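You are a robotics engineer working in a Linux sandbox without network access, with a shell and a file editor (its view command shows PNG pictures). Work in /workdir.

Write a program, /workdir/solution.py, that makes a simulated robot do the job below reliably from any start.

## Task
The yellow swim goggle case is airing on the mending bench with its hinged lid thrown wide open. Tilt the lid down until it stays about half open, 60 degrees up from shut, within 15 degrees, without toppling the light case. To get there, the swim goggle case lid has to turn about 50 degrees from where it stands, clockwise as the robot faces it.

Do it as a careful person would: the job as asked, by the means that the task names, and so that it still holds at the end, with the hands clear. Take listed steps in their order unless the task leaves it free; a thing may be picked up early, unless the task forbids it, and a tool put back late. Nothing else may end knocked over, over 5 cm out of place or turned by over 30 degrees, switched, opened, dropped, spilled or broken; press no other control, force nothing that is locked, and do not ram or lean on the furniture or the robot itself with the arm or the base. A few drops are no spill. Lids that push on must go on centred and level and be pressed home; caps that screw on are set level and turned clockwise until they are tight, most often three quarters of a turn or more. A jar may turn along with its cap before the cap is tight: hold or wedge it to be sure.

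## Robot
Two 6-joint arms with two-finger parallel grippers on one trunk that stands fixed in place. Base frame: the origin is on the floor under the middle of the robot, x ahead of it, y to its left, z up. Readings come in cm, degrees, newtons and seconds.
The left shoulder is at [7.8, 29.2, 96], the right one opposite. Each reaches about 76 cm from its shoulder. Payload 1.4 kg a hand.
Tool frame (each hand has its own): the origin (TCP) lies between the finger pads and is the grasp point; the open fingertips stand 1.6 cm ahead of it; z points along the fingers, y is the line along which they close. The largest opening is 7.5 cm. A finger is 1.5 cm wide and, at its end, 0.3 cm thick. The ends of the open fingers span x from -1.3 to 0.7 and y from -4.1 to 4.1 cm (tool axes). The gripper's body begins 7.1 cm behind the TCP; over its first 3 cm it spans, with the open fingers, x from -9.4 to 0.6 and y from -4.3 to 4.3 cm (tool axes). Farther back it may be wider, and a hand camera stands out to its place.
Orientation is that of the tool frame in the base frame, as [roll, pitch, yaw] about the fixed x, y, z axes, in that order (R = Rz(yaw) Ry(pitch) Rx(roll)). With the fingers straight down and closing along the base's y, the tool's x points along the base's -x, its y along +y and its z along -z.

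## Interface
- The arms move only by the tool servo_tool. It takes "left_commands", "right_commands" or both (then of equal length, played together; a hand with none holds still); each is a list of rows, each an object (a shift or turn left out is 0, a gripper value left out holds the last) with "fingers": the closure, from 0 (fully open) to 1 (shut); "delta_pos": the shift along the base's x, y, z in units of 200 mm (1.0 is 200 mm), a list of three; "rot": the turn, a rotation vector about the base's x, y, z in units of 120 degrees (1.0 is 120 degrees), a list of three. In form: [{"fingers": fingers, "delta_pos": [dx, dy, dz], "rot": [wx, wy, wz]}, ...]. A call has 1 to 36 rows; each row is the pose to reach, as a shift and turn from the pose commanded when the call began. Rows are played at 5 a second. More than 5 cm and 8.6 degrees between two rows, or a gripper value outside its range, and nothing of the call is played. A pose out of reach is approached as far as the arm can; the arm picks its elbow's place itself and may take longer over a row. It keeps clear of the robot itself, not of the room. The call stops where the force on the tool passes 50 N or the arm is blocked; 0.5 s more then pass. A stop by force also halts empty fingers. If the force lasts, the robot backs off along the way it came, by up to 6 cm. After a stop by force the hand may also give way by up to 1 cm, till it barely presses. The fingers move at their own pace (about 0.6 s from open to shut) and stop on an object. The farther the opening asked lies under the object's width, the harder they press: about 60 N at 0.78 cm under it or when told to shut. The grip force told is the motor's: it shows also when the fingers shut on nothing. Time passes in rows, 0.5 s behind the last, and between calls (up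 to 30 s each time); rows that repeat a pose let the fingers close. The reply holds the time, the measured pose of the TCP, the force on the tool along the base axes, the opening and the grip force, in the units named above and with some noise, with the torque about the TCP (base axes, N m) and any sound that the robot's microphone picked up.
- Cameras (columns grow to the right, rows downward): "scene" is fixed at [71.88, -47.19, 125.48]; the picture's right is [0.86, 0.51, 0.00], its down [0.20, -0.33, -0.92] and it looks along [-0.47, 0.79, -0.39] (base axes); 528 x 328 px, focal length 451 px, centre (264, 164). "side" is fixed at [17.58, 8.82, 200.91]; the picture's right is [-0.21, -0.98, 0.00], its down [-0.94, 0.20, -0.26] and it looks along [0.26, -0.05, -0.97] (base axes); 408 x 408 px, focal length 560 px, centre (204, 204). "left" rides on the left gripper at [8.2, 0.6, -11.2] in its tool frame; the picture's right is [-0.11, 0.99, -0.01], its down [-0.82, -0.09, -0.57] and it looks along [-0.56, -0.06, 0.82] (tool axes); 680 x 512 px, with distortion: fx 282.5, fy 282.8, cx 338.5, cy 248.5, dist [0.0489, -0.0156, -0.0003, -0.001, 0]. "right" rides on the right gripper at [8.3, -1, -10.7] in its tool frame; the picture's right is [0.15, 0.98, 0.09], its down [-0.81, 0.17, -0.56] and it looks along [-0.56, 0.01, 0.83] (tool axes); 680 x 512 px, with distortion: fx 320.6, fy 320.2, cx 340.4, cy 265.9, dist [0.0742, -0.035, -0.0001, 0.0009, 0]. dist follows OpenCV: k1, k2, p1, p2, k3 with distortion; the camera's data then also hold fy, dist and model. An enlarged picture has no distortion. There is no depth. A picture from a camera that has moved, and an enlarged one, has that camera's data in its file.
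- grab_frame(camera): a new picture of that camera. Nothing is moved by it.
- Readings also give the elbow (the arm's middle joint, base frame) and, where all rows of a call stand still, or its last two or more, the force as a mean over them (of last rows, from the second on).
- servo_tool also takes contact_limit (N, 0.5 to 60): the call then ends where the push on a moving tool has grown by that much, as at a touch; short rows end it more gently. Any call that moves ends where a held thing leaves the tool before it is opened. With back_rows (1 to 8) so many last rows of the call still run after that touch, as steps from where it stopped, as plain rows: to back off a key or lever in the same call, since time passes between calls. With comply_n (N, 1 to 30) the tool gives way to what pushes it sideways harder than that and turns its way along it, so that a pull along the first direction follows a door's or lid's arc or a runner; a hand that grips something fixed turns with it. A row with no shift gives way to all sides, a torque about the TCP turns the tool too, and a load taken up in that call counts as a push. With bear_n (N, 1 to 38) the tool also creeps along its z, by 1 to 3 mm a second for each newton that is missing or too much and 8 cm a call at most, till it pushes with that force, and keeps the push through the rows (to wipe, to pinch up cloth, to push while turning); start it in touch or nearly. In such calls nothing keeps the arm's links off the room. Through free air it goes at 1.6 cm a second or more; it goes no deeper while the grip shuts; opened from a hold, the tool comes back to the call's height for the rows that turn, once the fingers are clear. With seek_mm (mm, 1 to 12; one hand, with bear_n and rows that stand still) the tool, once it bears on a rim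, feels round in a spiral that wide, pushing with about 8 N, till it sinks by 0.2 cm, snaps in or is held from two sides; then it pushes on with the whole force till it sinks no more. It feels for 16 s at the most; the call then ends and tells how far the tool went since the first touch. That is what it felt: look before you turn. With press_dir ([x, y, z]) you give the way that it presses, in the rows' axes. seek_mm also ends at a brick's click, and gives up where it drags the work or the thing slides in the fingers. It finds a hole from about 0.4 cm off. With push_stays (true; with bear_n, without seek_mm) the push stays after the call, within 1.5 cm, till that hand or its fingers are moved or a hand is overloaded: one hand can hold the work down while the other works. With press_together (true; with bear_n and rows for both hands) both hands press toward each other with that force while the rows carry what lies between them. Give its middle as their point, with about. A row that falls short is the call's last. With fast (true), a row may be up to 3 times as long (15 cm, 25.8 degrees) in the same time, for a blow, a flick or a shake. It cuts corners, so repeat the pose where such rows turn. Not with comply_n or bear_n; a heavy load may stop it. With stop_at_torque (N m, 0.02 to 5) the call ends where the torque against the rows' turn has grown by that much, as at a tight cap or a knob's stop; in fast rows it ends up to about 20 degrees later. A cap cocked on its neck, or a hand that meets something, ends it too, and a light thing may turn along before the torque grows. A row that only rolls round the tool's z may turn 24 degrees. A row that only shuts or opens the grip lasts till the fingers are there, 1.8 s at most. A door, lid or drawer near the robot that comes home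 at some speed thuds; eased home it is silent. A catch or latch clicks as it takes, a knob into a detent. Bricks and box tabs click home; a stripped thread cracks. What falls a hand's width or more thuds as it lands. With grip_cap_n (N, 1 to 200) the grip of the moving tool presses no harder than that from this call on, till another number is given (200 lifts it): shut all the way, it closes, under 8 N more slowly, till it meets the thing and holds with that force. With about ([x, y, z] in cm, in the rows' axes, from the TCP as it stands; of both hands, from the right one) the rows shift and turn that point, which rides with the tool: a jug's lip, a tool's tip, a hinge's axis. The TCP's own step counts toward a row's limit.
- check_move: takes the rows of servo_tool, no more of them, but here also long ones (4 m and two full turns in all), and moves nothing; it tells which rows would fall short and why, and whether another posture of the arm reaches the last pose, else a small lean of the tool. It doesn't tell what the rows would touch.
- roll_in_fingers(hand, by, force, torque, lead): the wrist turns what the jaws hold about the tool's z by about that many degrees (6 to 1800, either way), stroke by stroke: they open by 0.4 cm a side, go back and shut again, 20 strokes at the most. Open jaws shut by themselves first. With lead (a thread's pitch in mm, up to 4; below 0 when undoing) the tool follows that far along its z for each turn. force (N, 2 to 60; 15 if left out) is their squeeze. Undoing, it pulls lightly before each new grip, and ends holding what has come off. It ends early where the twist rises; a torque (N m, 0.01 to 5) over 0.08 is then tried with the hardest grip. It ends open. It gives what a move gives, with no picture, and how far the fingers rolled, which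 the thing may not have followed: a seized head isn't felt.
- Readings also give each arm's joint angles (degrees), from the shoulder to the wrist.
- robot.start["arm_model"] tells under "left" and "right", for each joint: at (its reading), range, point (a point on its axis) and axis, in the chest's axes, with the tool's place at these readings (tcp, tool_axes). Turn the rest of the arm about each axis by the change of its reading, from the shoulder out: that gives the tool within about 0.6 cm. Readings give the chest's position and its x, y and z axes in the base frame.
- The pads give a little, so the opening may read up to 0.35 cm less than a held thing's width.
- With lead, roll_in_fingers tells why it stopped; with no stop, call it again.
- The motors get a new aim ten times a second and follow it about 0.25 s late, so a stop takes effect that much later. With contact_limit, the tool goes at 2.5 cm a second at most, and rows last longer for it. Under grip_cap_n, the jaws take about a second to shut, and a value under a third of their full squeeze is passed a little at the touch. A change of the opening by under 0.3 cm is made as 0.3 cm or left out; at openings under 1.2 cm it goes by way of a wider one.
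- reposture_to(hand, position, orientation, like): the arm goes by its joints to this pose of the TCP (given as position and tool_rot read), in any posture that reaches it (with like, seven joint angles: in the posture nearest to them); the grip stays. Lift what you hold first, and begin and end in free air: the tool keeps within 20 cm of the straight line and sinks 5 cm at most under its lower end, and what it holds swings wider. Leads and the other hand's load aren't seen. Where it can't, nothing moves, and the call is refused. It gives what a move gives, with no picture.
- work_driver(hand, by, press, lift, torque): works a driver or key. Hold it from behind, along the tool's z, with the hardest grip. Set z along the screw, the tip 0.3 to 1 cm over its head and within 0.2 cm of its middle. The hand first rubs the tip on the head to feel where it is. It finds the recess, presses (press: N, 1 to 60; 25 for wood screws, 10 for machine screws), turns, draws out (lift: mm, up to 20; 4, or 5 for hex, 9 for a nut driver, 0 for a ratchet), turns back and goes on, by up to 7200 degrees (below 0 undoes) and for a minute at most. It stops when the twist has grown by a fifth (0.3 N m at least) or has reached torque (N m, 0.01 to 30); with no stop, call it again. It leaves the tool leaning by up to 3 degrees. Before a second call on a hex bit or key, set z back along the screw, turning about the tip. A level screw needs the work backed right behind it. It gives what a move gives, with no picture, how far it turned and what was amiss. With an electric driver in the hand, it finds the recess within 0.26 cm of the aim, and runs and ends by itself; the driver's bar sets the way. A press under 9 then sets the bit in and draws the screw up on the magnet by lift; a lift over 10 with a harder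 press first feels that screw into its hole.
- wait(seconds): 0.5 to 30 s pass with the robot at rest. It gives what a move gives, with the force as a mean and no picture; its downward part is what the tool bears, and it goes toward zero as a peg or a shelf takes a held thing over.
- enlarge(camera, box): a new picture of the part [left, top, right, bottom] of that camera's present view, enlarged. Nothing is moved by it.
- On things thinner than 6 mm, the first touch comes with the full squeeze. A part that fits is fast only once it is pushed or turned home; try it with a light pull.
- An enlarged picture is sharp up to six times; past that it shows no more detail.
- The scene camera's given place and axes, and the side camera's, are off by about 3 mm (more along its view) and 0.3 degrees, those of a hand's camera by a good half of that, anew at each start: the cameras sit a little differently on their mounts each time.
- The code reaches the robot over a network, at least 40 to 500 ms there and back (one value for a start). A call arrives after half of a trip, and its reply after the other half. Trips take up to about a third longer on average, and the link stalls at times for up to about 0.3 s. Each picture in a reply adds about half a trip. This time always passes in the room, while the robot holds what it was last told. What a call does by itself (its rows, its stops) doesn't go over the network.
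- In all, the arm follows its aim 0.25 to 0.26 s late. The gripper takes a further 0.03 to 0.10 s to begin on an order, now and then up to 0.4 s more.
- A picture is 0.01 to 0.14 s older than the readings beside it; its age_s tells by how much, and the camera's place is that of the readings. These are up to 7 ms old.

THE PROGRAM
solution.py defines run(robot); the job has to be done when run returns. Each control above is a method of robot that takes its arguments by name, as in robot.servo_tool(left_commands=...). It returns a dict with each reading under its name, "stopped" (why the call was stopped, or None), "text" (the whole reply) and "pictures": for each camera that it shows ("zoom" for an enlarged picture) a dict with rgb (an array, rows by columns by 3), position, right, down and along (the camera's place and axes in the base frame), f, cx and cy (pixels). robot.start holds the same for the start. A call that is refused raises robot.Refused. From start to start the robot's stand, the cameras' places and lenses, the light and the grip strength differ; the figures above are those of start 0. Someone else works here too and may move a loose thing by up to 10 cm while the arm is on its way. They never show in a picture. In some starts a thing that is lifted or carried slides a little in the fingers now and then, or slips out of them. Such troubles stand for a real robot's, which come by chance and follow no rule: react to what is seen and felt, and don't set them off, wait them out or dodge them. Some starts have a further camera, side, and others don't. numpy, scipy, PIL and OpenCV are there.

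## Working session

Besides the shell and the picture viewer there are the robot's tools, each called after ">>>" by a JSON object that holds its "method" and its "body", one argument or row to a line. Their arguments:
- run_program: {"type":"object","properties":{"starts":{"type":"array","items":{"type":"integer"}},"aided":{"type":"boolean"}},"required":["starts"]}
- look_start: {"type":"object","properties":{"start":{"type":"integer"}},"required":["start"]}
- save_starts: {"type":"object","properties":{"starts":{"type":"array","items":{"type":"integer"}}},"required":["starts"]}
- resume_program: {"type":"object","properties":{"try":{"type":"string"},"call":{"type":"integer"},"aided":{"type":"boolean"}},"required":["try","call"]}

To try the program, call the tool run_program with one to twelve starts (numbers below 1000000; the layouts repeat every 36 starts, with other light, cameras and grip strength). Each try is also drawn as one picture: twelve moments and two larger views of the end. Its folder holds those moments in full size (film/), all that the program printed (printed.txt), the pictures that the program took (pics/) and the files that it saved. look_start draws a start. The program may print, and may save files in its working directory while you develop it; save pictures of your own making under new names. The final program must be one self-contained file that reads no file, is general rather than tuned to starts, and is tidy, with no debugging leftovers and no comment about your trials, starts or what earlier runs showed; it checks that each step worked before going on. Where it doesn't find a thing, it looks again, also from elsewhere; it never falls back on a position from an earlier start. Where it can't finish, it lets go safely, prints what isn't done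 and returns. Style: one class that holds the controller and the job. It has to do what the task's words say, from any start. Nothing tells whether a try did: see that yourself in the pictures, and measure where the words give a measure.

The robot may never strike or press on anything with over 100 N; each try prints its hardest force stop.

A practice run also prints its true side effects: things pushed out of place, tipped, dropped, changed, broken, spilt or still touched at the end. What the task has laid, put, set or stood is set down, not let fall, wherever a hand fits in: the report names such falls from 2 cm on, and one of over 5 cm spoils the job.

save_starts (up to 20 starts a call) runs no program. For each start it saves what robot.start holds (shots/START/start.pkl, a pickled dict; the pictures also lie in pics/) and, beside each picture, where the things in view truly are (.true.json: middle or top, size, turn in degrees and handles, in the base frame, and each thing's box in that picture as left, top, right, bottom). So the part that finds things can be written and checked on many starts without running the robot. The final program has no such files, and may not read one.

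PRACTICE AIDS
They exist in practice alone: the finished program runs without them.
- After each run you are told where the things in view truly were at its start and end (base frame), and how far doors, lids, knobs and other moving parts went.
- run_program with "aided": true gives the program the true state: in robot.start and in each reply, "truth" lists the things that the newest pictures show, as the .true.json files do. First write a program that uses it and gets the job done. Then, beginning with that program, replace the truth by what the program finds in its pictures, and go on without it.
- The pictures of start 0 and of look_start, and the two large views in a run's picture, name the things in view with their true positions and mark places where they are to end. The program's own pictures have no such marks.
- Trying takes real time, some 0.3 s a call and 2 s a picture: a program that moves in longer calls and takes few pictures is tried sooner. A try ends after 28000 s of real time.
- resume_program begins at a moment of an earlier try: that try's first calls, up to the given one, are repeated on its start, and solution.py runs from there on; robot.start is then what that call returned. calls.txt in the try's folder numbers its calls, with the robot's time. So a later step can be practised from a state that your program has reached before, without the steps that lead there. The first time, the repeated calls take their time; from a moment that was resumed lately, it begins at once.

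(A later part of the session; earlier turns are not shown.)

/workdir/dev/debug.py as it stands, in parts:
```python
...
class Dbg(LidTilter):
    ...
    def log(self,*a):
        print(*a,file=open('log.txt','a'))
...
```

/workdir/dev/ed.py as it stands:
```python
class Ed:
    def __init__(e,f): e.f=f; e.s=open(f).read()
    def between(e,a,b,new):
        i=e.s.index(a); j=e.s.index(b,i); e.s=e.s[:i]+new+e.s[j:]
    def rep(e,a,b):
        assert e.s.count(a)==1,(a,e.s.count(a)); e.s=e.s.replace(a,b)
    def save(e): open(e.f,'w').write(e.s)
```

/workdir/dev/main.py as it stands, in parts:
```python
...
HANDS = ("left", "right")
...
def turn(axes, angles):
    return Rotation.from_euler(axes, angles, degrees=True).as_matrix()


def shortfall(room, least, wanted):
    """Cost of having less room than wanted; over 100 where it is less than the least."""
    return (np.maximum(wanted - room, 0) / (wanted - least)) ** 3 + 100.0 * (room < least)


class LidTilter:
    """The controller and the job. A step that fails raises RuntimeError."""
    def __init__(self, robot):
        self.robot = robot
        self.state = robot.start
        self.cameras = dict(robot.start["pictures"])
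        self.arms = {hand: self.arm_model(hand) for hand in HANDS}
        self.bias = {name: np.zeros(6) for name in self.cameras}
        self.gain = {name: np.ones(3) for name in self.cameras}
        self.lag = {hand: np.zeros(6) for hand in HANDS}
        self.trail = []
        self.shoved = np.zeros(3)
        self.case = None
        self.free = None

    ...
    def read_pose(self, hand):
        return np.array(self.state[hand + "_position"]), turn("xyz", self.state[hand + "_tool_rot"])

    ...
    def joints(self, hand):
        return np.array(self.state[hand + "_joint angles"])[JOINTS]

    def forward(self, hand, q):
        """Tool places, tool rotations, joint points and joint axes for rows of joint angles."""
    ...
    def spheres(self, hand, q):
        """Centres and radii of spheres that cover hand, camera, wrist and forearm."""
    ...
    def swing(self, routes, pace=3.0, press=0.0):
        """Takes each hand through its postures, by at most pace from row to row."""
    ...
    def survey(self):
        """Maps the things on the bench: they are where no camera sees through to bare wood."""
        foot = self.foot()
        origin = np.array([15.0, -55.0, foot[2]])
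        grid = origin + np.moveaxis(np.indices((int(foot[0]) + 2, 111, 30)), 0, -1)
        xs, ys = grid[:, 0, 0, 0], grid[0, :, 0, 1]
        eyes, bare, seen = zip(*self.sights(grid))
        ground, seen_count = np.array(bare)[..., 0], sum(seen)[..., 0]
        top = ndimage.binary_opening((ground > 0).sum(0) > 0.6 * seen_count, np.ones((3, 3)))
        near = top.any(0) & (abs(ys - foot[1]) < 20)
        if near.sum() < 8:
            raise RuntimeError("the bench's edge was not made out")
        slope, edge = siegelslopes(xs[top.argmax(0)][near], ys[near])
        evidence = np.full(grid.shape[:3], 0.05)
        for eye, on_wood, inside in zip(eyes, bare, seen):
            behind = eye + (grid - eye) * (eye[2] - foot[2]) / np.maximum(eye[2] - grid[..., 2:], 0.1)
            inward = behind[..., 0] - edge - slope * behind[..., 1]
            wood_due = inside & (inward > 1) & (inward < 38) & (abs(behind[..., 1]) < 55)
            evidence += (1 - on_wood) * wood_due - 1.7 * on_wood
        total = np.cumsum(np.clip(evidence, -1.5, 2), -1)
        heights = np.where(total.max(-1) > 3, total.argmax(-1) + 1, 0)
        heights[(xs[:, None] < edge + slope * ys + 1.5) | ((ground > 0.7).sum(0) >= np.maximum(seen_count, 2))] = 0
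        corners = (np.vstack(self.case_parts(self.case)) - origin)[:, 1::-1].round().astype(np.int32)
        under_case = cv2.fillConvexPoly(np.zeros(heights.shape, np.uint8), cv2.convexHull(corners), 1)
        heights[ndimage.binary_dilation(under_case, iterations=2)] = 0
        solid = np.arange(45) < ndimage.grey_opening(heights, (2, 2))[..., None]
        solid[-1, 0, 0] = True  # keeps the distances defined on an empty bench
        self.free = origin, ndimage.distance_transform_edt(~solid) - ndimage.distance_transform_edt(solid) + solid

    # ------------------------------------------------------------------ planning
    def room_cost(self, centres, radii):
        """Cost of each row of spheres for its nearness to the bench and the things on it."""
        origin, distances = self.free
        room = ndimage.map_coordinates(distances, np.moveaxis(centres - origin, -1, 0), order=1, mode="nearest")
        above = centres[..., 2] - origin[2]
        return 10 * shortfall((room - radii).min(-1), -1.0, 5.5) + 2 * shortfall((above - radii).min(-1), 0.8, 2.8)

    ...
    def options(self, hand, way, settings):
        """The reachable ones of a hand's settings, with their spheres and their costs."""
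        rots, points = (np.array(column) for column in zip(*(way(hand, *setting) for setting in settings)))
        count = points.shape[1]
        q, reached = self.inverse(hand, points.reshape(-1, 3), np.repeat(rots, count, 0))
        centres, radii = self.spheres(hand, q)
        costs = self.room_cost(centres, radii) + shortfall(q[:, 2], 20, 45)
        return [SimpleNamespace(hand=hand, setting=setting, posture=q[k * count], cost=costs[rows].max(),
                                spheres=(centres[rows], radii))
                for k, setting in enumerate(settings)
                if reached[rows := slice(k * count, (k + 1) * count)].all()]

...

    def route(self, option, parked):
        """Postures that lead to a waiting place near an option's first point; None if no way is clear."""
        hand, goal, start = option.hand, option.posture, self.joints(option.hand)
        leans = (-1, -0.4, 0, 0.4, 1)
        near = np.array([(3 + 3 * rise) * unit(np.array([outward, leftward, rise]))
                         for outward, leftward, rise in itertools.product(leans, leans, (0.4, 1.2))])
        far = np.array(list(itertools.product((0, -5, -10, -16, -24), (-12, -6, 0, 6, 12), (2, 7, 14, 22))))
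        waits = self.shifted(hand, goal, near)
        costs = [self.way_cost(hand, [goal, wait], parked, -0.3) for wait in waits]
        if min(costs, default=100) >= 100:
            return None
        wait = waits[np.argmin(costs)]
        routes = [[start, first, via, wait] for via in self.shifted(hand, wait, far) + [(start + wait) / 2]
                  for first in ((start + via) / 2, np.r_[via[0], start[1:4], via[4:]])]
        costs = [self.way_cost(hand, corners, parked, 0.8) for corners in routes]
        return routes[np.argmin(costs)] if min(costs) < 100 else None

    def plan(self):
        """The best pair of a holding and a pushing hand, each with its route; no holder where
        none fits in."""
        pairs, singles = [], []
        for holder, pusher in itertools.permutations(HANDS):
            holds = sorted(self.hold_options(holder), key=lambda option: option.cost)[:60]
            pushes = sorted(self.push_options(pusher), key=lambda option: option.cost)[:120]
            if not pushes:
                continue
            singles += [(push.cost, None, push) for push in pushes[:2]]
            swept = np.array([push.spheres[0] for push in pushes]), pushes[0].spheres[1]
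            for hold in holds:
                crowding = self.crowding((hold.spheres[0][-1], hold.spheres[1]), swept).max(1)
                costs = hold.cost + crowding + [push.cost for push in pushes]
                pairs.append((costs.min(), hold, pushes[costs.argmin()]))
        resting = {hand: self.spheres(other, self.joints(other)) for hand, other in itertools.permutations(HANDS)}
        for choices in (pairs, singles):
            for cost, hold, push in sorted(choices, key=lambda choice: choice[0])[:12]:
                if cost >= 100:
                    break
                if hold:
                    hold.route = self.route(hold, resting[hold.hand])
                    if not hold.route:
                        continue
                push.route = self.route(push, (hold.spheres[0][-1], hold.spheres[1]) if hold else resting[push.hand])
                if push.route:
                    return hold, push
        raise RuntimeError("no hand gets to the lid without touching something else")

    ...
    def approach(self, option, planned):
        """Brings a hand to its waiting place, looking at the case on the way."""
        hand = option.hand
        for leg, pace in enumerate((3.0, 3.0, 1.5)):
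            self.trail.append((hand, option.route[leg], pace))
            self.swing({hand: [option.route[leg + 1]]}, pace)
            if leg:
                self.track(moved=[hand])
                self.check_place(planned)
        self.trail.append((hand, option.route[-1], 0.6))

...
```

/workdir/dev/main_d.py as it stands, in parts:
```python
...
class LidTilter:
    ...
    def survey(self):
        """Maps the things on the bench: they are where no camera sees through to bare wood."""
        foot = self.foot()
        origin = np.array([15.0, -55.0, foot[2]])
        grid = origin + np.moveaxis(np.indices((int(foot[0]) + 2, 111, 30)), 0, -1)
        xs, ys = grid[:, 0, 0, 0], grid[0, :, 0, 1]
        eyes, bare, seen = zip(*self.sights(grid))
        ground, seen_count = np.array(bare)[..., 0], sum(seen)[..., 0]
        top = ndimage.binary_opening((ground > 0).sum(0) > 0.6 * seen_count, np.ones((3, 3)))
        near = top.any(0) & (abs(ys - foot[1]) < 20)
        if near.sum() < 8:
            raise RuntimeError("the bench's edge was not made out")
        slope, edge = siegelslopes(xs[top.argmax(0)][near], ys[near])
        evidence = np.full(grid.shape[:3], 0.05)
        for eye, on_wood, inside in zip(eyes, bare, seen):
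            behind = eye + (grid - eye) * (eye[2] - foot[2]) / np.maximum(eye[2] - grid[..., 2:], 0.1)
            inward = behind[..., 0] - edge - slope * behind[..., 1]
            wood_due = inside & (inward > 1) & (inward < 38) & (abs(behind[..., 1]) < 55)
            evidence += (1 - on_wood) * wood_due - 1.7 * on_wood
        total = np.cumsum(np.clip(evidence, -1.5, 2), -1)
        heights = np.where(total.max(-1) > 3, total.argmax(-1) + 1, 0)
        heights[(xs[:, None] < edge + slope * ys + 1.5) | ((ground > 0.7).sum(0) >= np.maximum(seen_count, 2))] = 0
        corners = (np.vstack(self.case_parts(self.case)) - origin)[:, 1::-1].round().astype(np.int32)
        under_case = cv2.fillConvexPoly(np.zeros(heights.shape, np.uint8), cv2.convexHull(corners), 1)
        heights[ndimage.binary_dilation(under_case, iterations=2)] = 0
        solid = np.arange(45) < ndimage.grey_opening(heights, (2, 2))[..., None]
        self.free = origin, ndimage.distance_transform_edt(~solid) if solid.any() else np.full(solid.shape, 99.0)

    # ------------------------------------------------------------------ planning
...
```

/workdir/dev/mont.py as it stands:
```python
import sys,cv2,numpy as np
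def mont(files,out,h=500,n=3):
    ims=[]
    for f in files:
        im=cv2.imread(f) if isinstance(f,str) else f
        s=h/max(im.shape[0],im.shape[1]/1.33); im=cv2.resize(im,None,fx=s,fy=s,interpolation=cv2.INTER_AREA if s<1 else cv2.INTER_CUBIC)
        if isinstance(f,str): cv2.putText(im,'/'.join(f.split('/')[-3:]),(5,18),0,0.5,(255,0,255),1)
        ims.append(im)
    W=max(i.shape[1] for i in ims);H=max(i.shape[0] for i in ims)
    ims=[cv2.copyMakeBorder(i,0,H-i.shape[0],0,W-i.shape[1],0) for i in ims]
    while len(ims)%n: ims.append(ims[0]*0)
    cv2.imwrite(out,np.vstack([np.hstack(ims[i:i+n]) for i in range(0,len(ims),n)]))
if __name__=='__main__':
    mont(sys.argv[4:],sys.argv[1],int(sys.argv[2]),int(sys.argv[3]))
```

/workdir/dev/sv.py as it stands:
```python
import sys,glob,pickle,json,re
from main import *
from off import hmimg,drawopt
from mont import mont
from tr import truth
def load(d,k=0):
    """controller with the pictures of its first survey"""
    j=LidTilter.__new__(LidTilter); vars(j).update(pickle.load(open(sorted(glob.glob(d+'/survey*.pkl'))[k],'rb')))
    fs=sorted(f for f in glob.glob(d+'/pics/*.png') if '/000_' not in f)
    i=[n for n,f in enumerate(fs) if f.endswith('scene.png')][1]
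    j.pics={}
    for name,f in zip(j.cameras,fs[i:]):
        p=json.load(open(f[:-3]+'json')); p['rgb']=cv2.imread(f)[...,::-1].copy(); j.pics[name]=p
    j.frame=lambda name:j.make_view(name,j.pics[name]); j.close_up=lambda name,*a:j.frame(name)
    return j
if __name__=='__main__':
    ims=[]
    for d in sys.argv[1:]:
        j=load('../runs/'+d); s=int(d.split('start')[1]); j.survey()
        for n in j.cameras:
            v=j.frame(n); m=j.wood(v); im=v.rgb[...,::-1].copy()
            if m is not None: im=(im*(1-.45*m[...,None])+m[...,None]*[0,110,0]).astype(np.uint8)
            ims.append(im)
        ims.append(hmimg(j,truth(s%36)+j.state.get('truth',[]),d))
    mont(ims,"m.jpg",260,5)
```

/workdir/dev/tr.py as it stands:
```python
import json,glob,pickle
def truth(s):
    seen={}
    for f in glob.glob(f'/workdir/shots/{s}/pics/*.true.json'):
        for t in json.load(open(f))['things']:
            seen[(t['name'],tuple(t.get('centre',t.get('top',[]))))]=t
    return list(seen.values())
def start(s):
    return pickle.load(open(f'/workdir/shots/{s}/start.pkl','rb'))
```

View /workdir/dev/m.jpg

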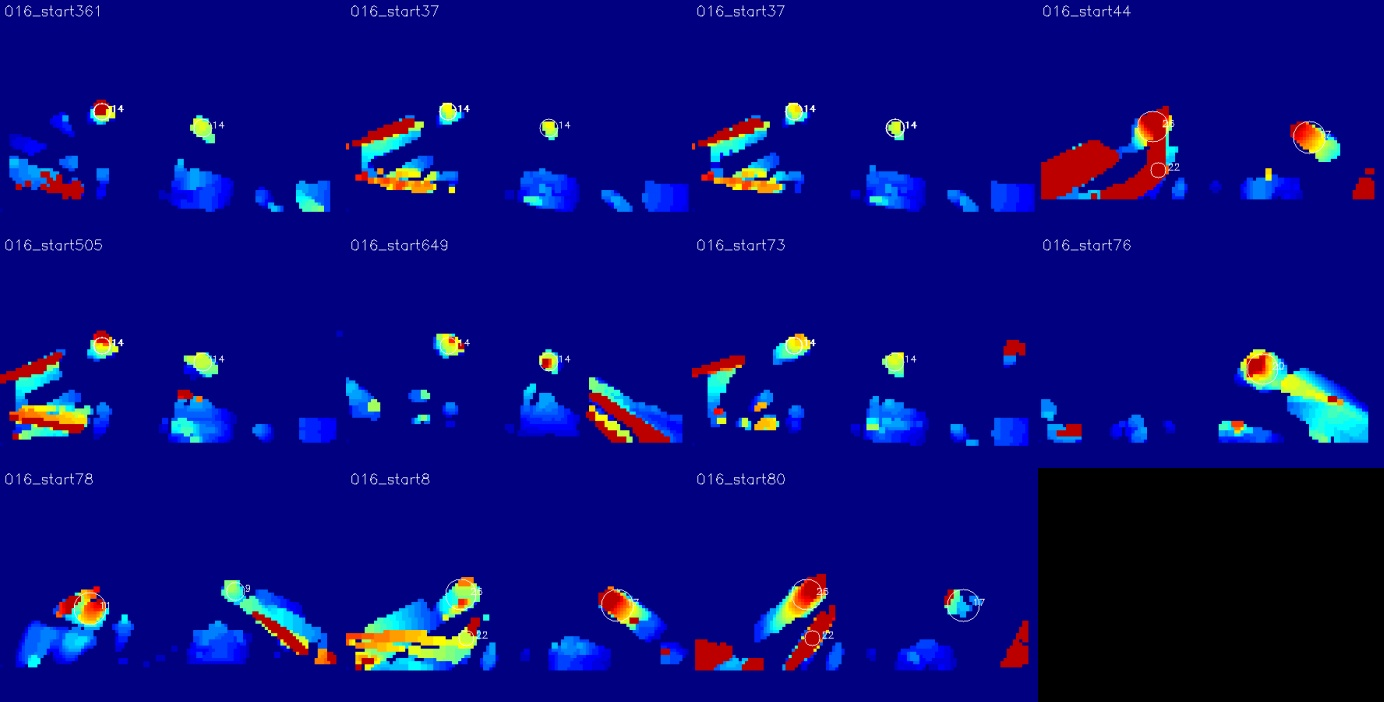

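View /workdir/runs/016_start37/film.png

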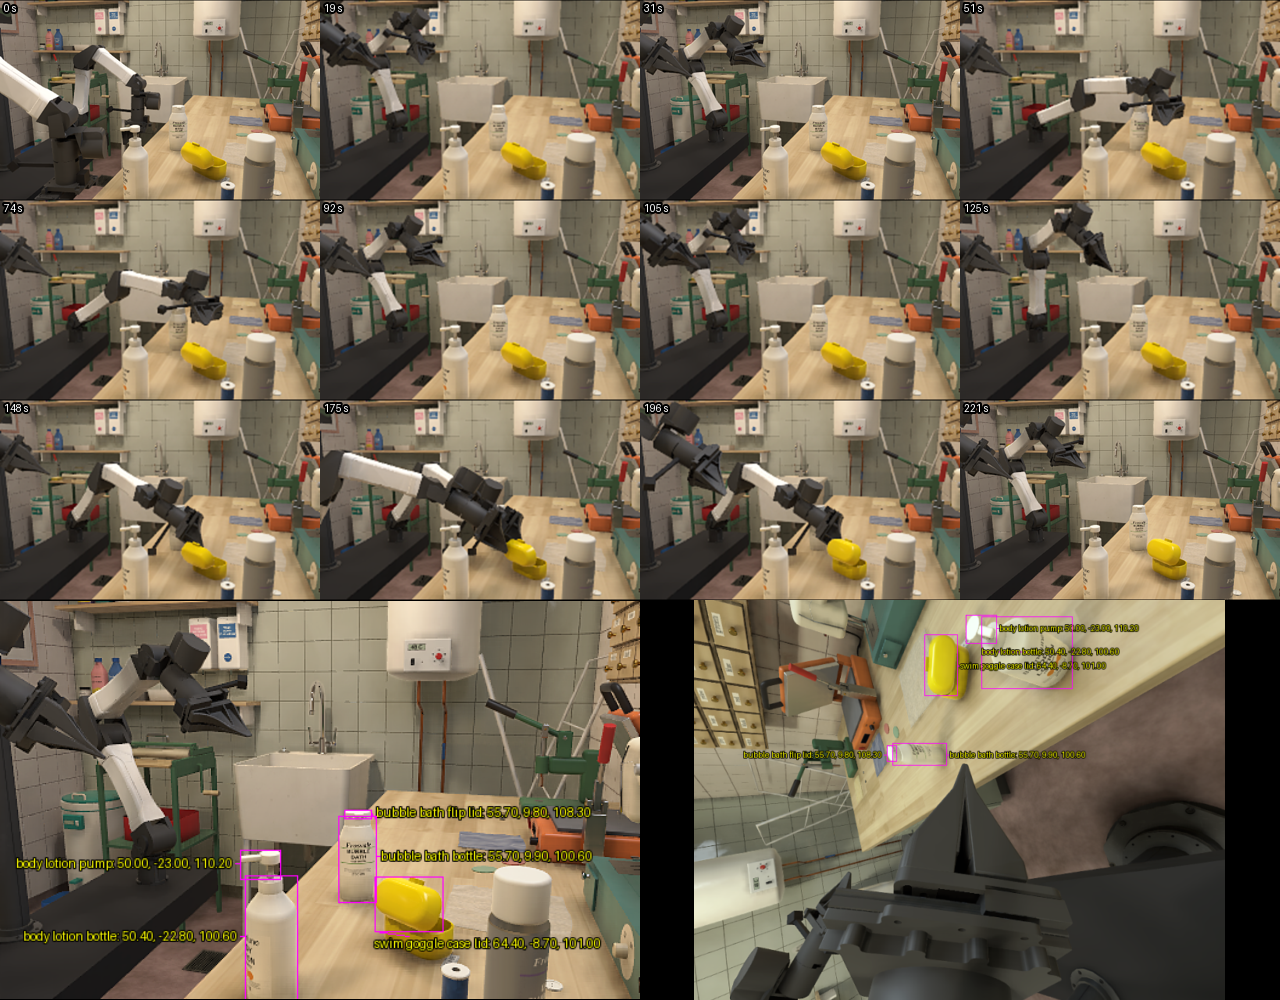

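```bash
cd /workdir/dev && ls ../runs/016_start37/film | head -20; OMP_NUM_THREADS=1 python3 -W ignore - <<'E'
from sv import *
np.set_printoptions(precision=1,suppress=True,linewidth=200)
d='../runs/016_start37'
j=LidTilter.__new__(LidTilter); vars(j).update(pickle.load(open(sorted(glob.glob(d+'/survey*.pkl'))[0],'rb')))
hold,push=j.plan(); origin,dist=j.free
D=lambda P:ndimage.map_coordinates(dist,np.moveaxis(P-origin,-1,0),order=1,mode='nearest')
c,r=hold.spheres; room=D(c)-r
print(hold.setting,[t for t in truth(1) if 'bubble bath b' in t['name']][:1])
for k in np.argsort(room[-1])[:6]: print(k,c[-1,k],r[k],room[-1,k].round(1))
print((dist<=0).sum(-1)[36:46,60:70],origin)
start,ev=pickle.load(open(d+'/events.pkl','rb'))
e=[e for e in ev if abs(e['state']['t']-50.7)<.2][0]; j.state=e['state']
print(e['state']['left_ft_force'],e['state']['left_moment'],j.joints('left'))
c,r=j.spheres('left',j.joints('left')); dd=np.linalg.norm(c[0]-[55.6,9.7,108.8],axis=1)-r
for k in np.argsort(dd)[:6]: print(k,c[0,k],r[k],dd[k].round(1))
print(j.forward('left',j.joints('left'))[2])
E
grep -A1 "FIT 5 " ../runs/016_start37/log.txt | tail -1
python3 - <<'E'
import cv2,glob,numpy as np
fs=sorted(glob.glob('/workdir/runs/016_start37/film/*'))
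ims=[cv2.imread(f) for f in fs[3:5]]; print(fs[3:5],ims[0].shape)
H,W=ims[0].shape[:2]
cv2.imwrite('/workdir/dev/m.jpg',np.hstack([cv2.resize(i[int(.25*H):int(.9*H),int(.35*W):int(.78*W)],(800,750),interpolation=cv2.INTER_CUBIC) for i in ims]))
E
```

```text
00_0s.png
01_19s.png
02_31s.png
03_51s.png
04_74s.png
05_92s.png
06_105s.png
07_125s.png
08_148s.png
09_175s.png
10_196s.png
11_221s.png
(110, 20, -90) [{'name': 'bubble bath bottle', 'centre': [55.6, 9.7, 100.6], 'size': [6.4, 4.0, 14.5], 'yaw': 16.0, 'tilt': 0, 'foot_top_z': [93.4, 107.9]}]
28 [ 60.3  14.1 103.6] 3.5 -0.4
27 [ 62.   11.2 102.4] 3.2 -0.2
30 [ 53.9  16.  106.9] 4.0 0.5
12 [66.9  6.4 98.4] 1.6 0.6
25 [ 63.6   8.3 101.2] 4.0 0.8
15 [ 58.3   7.1 101.7] 1.2 0.8
[[ 0  0  0  0  0  0  0  0  0  0]
 [ 0  0  0  0  0  0  0  0  0  0]
 [ 0  0  0  0  0  0  0  0  0  0]
 [ 0  0  0 18 20 20 19  0  0  0]
 [ 0  0  0 18 20 20 19  0  0  0]
 [ 0  0  0 17 18 19 19 16  0  0]
 [ 0  0  0  0 18 18 17 16  0  0]
 [ 0  0  0  0 15 16 16 16  0  0]
 [ 0  0  0  0  0 13 13  0  0  0]
 [ 0  0  0  0  0  0  0  0  0  0]] [ 15.  -55.   93.2]
[1.9, -2.4, 8.1] [0.74, 0.74, 0.19] [13.9 62.1 27.2 23.3 45.2 72.1]
16 [ 56.7   8.1 110.1] 1.2 1.1
17 [ 54.6   7.  109.9] 1.2 1.9
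15 [ 58.9   9.3 110.2] 1.2 2.4
18 [ 52.2   5.7 109.8] 1.8 3.5
25 [ 64.3  10.4 109.9] 4.0 4.7
20 [ 61.3   8.6 106.1] 1.5 4.9
[[[  6.   30.   91.9]
  [  7.9  29.5  96. ]
  [ 30.6  23.9 108.4]
  [ 54.3  18.  114.7]
  [ 62.4  16.  115.5]
  [ 62.6  13.4 110.9]]]
      bias [array([ 0. ,  0.1,  0.5, -1.7, -2.3,  1.6]), array([-0.3, -0. , -1.2,  1.4,  1.4, -2. ])]
['/workdir/runs/016_start37/film/03_51s.png', '/workdir/runs/016_start37/film/04_74s.png'] (400, 640, 3)
```

View /workdir/dev/m.jpg

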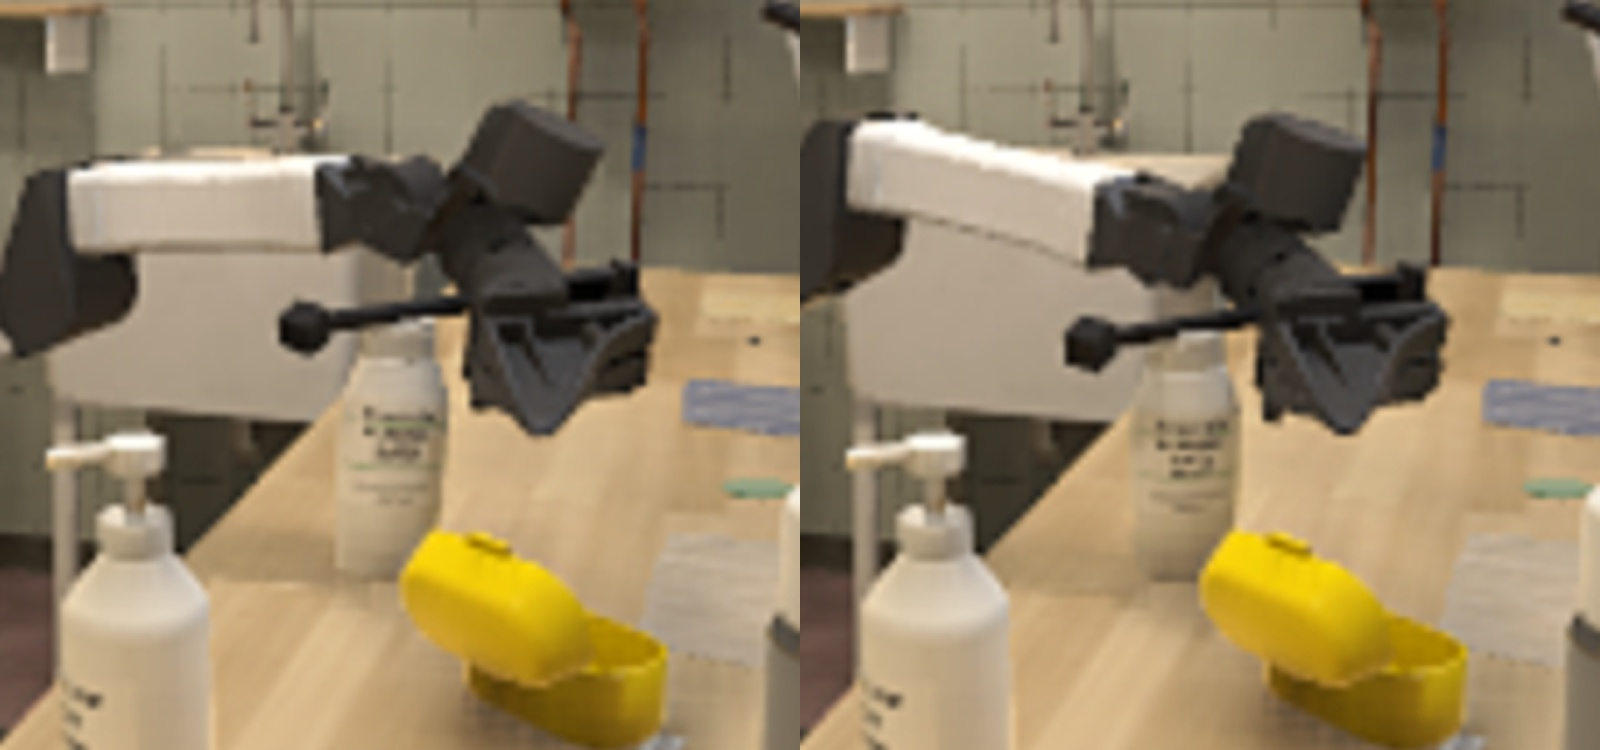

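```bash
cd /workdir/dev && cp main.py main_f.py && python3 - <<'E'
from ed import Ed
e=Ed('main.py')
e.rep("""        solid[-1, 0, 0] = True  # keeps the distances defined on an empty bench
        self.free = origin, ndimage.distance_transform_edt(~solid) - ndimage.distance_transform_edt(solid) + solid
""","""        self.free = origin, ndimage.distance_transform_edt(~solid) if solid.any() else np.full(solid.shape, 99.0)
""")
e.rep("return 10 * shortfall((room - radii).min(-1), -1.0, 5.5)","return 8 * shortfall((room - radii).min(-1), 0.0, 5.5)")
e.rep('''    def route(self, option, parked):
        """Postures that lead to a waiting place near an option's first point; None if no way is clear."""
''','''    def routed(self, option, parked):
        """The option with the best route of postures to a waiting place near its first point."""
''')
e.rep('''        if min(costs, default=100) >= 100:
            return None
''','''        if min(costs, default=100) >= 100:
            return SimpleNamespace(**vars(option), route_cost=100)
''')
e.rep("        return routes[np.argmin(costs)] if min(costs) < 100 else None\n",
      "        return SimpleNamespace(**vars(option), route=routes[np.argmin(costs)], route_cost=min(costs))\n")
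e.between("        for choices in (pairs, singles):",'        raise RuntimeError("no hand gets','''        for choices in (pairs, singles):
            plans = []
            for cost, hold, push in sorted(choices, key=lambda choice: choice[0])[:12]:
                hold = hold and self.routed(hold, resting[hold.hand])
                push = self.routed(push, (hold.spheres[0][-1], hold.spheres[1]) if hold else resting[push.hand])
                route_costs = [option.route_cost for option in (hold, push) if option]
                if max(cost, *route_costs) < 100:
                    plans.append((cost + 0.3 * sum(route_costs), hold, push))
            if plans:
                return min(plans, key=lambda plan: plan[0])[1:]
''')
e.rep('''            self.swing({hand: [option.route[leg + 1]]}, pace)
''','''            self.swing({hand: [option.route[leg + 1]]}, pace)
            if np.linalg.norm(self.forward(hand, option.route[leg + 1])[0] - self.read_pose(hand)[0]) > 2.5:
                raise RuntimeError(f"the {hand} hand was held up on its way")
''')
e.rep('''        hand = option.hand
        for leg, pace''','''        hand = option.hand
        self.tried[hand].append(option.posture)
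        for leg, pace''')
e.rep('''        self.trail = []
''','''        self.tried = {hand: [] for hand in HANDS}
        self.trail = []
''')
e.rep('''        costs = self.room_cost(centres, radii) + shortfall(q[:, 2], 20, 45)
''','''        costs = self.room_cost(centres, radii) + shortfall(q[:, 2], 20, 45)
        for posture in self.tried[hand]:  # a new attempt prefers another way
            costs += 2 * np.exp(-((q - posture) ** 2).sum(1) / 20 ** 2)
''')
e.save()
E
cat > pl.py <<'E'
from sv import *
import time
from multiprocessing import Pool
def clear(j,o,T):
    q=np.vstack([np.linspace(a,b,25) for a,b in zip(o.route,o.route[1:]+[o.posture])])
    c,r=j.spheres(o.hand,q); c=np.vstack([c,o.spheres[0]]); best=99
    for t in T:
        p=(c-np.r_[t['centre'][:2],0])@turn('z',t['yaw']); s=np.array(t['size'][:2])/2; rr=s.min()*.7
        h=np.maximum(np.linalg.norm(np.maximum(abs(p[...,:2])-(s-rr),0),axis=-1)-rr,0)
        best=min(best,(np.hypot(h,np.maximum(p[...,2]-t['foot_top_z'][1],0))-r).min())
    return best
def one(f):
    j=LidTilter.__new__(LidTilter); j.tried={h:[] for h in HANDS}; vars(j).update(pickle.load(open(f,'rb'))); s=int(f.split('start')[1].split('/')[0])
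    T=[t for t in truth(s%36)+j.state.get('truth',[]) if 'foot_top_z' in t and t['size'][2]>2 and 'goggle' not in t['name'] and 'bench' not in t['name']]
    t=time.process_time(); P=j.plan()
    return f'{s} '+' '.join(f'{o.hand[0]}{o.setting} c{o.cost:.1f} r{o.route_cost:.1f} true{clear(j,o,T):.1f}' if o else 'NONE' for o in P).replace(', ',',')+f' {time.process_time()-t:.0f}s'
if __name__=='__main__':
    print('\n'.join(Pool(2).map(one,[f for r in sys.argv[1:] for f in sorted(glob.glob(f'../runs/{r}_start*/survey*.pkl'))],1)))
E
OMP_NUM_THREADS=1 python3 -W ignore pl.py 016 012; python3 - <<'E'
import re,glob,numpy as np
M=[]
for f in glob.glob('/workdir/runs/01[2-6]*/log.txt'):
    for l in open(f):
        m=re.search(r'move .*miss \[(.*?)\]',l)
        if m: M.append((round(float(np.linalg.norm(np.array(m[1].split(),float))),2),f[14:-8]))
M.sort(); print(len(M),M[-16:])
E
```

```text
361 l(60,26,-45) c7.7 r2.9 true0.6 r(-45,30,0,0.2) c6.6 r1.1 true1.2 12s
37 l(70,26,-30) c7.9 r4.2 true-0.3 r(-45,30,0,0.4) c2.9 r0.3 true2.3 15s
37 l(70,26,-30) c6.2 r3.7 true-0.3 r(-45,30,0,0.4) c3.0 r0.5 true2.3 15s
44 r(40,14,-75) c4.0 r4.0 true3.0 l(15,30,0,0.2) c0.4 r0.3 true10.0 16s
505 NONE r(-60,30,0,0.4) c2.9 r0.4 true3.8 13s
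649 NONE r(-60,20,50,0.4) c1.7 r0.4 true3.6 13s
73 l(60,26,-30) c6.2 r5.7 true2.0 r(-45,30,0,0.0) c7.8 r4.7 true1.3 14s
76 l(50,26,-45) c5.9 r1.9 true2.6 r(15,30,0,0.4) c0.2 r0.3 true17.2 18s
78 l(60,26,-45) c1.9 r1.9 true5.7 r(0,30,0,0.4) c0.1 r0.3 true8.7 16s
8 r(50,14,-75) c5.3 r3.9 true1.6 l(0,30,0,0.4) c0.1 r0.3 true13.0 17s
80 r(40,20,-60) c10.0 r2.8 true4.2 l(15,30,0,0.2) c0.4 r0.3 true9.7 14s
1 l(60,26,-45) c7.5 r4.5 true0.6 r(-45,30,0,0.2) c3.9 r0.5 true1.1 12s
17 l(80,26,-60) c0.1 r0.3 true19.4 r(0,30,0,0.4) c0.1 r0.4 true17.4 17s
18 r(70,20,-75) c0.7 r0.8 true4.0 l(0,30,0,0.4) c0.1 r0.5 true8.4 21s
4 l(50,26,-45) c5.6 r1.9 true2.1 r(15,30,0,0.4) c0.2 r0.3 true16.7 16s
6 l(70,32,-30) c3.0 r1.7 true7.0 r(0,30,0,0.4) c0.1 r0.3 true8.7 15s
8 r(50,26,-75) c5.3 r2.5 true2.5 l(15,30,0,0.4) c0.2 r0.3 true10.8 16s
8 r(40,20,-60) c2.4 r2.6 true3.2 l(0,20,0,0.4) c0.0 r0.3 true12.1 15s
1228 [(0.82, '016_start78'), (0.83, '016_start78'), (0.86, '015_start80'), (0.86, '016_start37'), (0.87, '012_start4'), (0.87, '015_start50'), (0.88, '015_start78'), (0.89, '015_start145'), (0.97, '016_start73'), (0.99, '015_start145'), (4.6, '016_start37'), (4.87, '016_start37'), (6.65, '016_start37'), (6.66, '016_start37'), (6.69, '016_start37'), (7.0, '016_start37')]
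```

```bash
cd /workdir/dev && python3 - <<'E'
from ed import Ed
e=Ed('main.py')
e.rep("return 8 * shortfall((room - radii).min(-1), 0.0, 5.5)","return 10 * shortfall((room - radii).min(-1), -0.55, 5.5)")
e.rep("self.read_pose(hand)[0]) > 2.5:","self.read_pose(hand)[0]) > 2.0:")
e.between("        for choices in (pairs, singles):",'        raise RuntimeError("no hand gets','''        for choices in (pairs, singles):
            best, lowest = None, 100
            for cost, hold, push in sorted(choices, key=lambda choice: choice[0])[:12]:
                if cost + 0.5 > lowest:
                    break
                hold = hold and self.routed(hold, resting[hold.hand])
                push = self.routed(push, (hold.spheres[0][-1], hold.spheres[1]) if hold else resting[push.hand])
                route_costs = [option.route_cost for option in (hold, push) if option]
                cost += 0.3 * sum(route_costs)
                if max(route_costs) < 100 and cost < lowest:
                    best, lowest = (hold, push), cost
            if best:
                return best
''')
e.save()
E
OMP_NUM_THREADS=1 python3 -W ignore pl.py 016 012
```

```text
361 l(60,26,-45) c7.4 r2.8 true0.6 r(-45,30,0,0.2) c6.3 r1.1 true1.2 3s
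37 l(70,26,-30) c7.5 r4.0 true-0.3 r(-45,30,0,0.4) c2.8 r0.3 true2.3 9s
37 l(70,26,-30) c5.9 r3.5 true-0.3 r(-45,30,0,0.4) c2.9 r0.5 true2.3 4s
44 r(40,14,-75) c3.8 r3.8 true3.0 l(15,30,0,0.2) c0.4 r0.3 true10.0 4s
505 NONE r(-60,30,0,0.4) c2.8 r0.6 true3.8 3s
649 l(60,26,-45) c7.2 r7.2 true0.1 r(-45,30,0,0.2) c8.5 r2.2 true1.5 3s
73 l(60,26,-30) c6.0 r5.4 true2.0 r(-45,30,0,0.0) c7.4 r4.4 true1.3 5s
76 l(50,26,-45) c5.7 r1.8 true2.6 r(15,30,0,0.4) c0.2 r0.3 true17.2 4s
78 l(60,26,-45) c1.9 r1.8 true5.7 r(0,30,0,0.4) c0.1 r0.3 true8.7 4s
8 r(50,20,-75) c4.4 r7.1 true-0.2 l(0,30,0,0.4) c0.1 r0.3 true13.0 17s
80 r(40,20,-60) c9.5 r2.8 true4.2 l(15,30,0,0.2) c0.4 r0.3 true9.7 8s
1 l(60,26,-45) c7.1 r4.3 true0.6 r(-45,30,0,0.2) c3.7 r0.5 true1.1 3s
17 l(80,26,-60) c0.1 r0.3 true19.4 r(0,30,0,0.4) c0.1 r0.4 true17.4 5s
18 r(70,20,-75) c0.7 r0.8 true4.0 l(0,30,0,0.4) c0.1 r0.5 true8.4 5s
4 l(50,26,-45) c5.5 r1.8 true2.1 r(15,30,0,0.4) c0.2 r0.3 true16.7 4s
6 l(70,32,-30) c3.0 r1.6 true7.0 r(0,30,0,0.4) c0.1 r0.3 true8.7 4s
8 r(50,26,-75) c5.1 r2.4 true2.5 l(15,30,0,0.4) c0.2 r0.3 true10.8 10s
8 r(40,20,-60) c2.4 r2.5 true3.2 l(0,20,0,0.4) c0.0 r0.3 true12.1 7s
```

```bash
cd /workdir/dev && sed -i 's/cost += 0.3 \* sum(route_costs)/cost += 0.6 * sum(route_costs)/' main.py && OMP_NUM_THREADS=1 python3 -W ignore pl.py 016 | cut -c1-90 && cd .. && cat dev/main.py dev/debug.py > solution.py
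```

```text
361 l(60,26,-45) c7.4 r2.8 true0.6 r(-45,30,0,0.2) c6.3 r1.1 true1.2 6s
37 l(70,26,-30) c7.5 r4.0 true-0.3 r(-45,30,0,0.4) c2.8 r0.3 true2.3 15s
37 l(60,26,-45) c4.4 r1.4 true0.3 r(-45,30,0,0.2) c4.7 r0.8 true1.7 5s
44 r(40,14,-75) c3.8 r3.8 true3.0 l(15,30,0,0.2) c0.4 r0.3 true10.0 13s
505 NONE r(-60,30,0,0.4) c2.8 r0.6 true3.8 3s
649 l(60,26,-45) c7.2 r7.2 true0.1 r(-45,30,0,0.2) c8.5 r2.2 true1.5 4s
73 l(60,26,-30) c6.0 r5.4 true2.0 r(-45,30,0,0.0) c7.4 r4.4 true1.3 7s
76 l(50,26,-45) c5.7 r1.8 true2.6 r(15,30,0,0.4) c0.2 r0.3 true17.2 7s
78 l(60,26,-45) c1.9 r1.8 true5.7 r(0,30,0,0.4) c0.1 r0.3 true8.7 10s
8 r(50,20,-75) c4.4 r7.1 true-0.2 l(0,30,0,0.4) c0.1 r0.3 true13.0 16s
80 r(40,20,-60) c9.5 r2.8 true4.2 l(15,30,0,0.2) c0.4 r0.3 true9.7 14s
```

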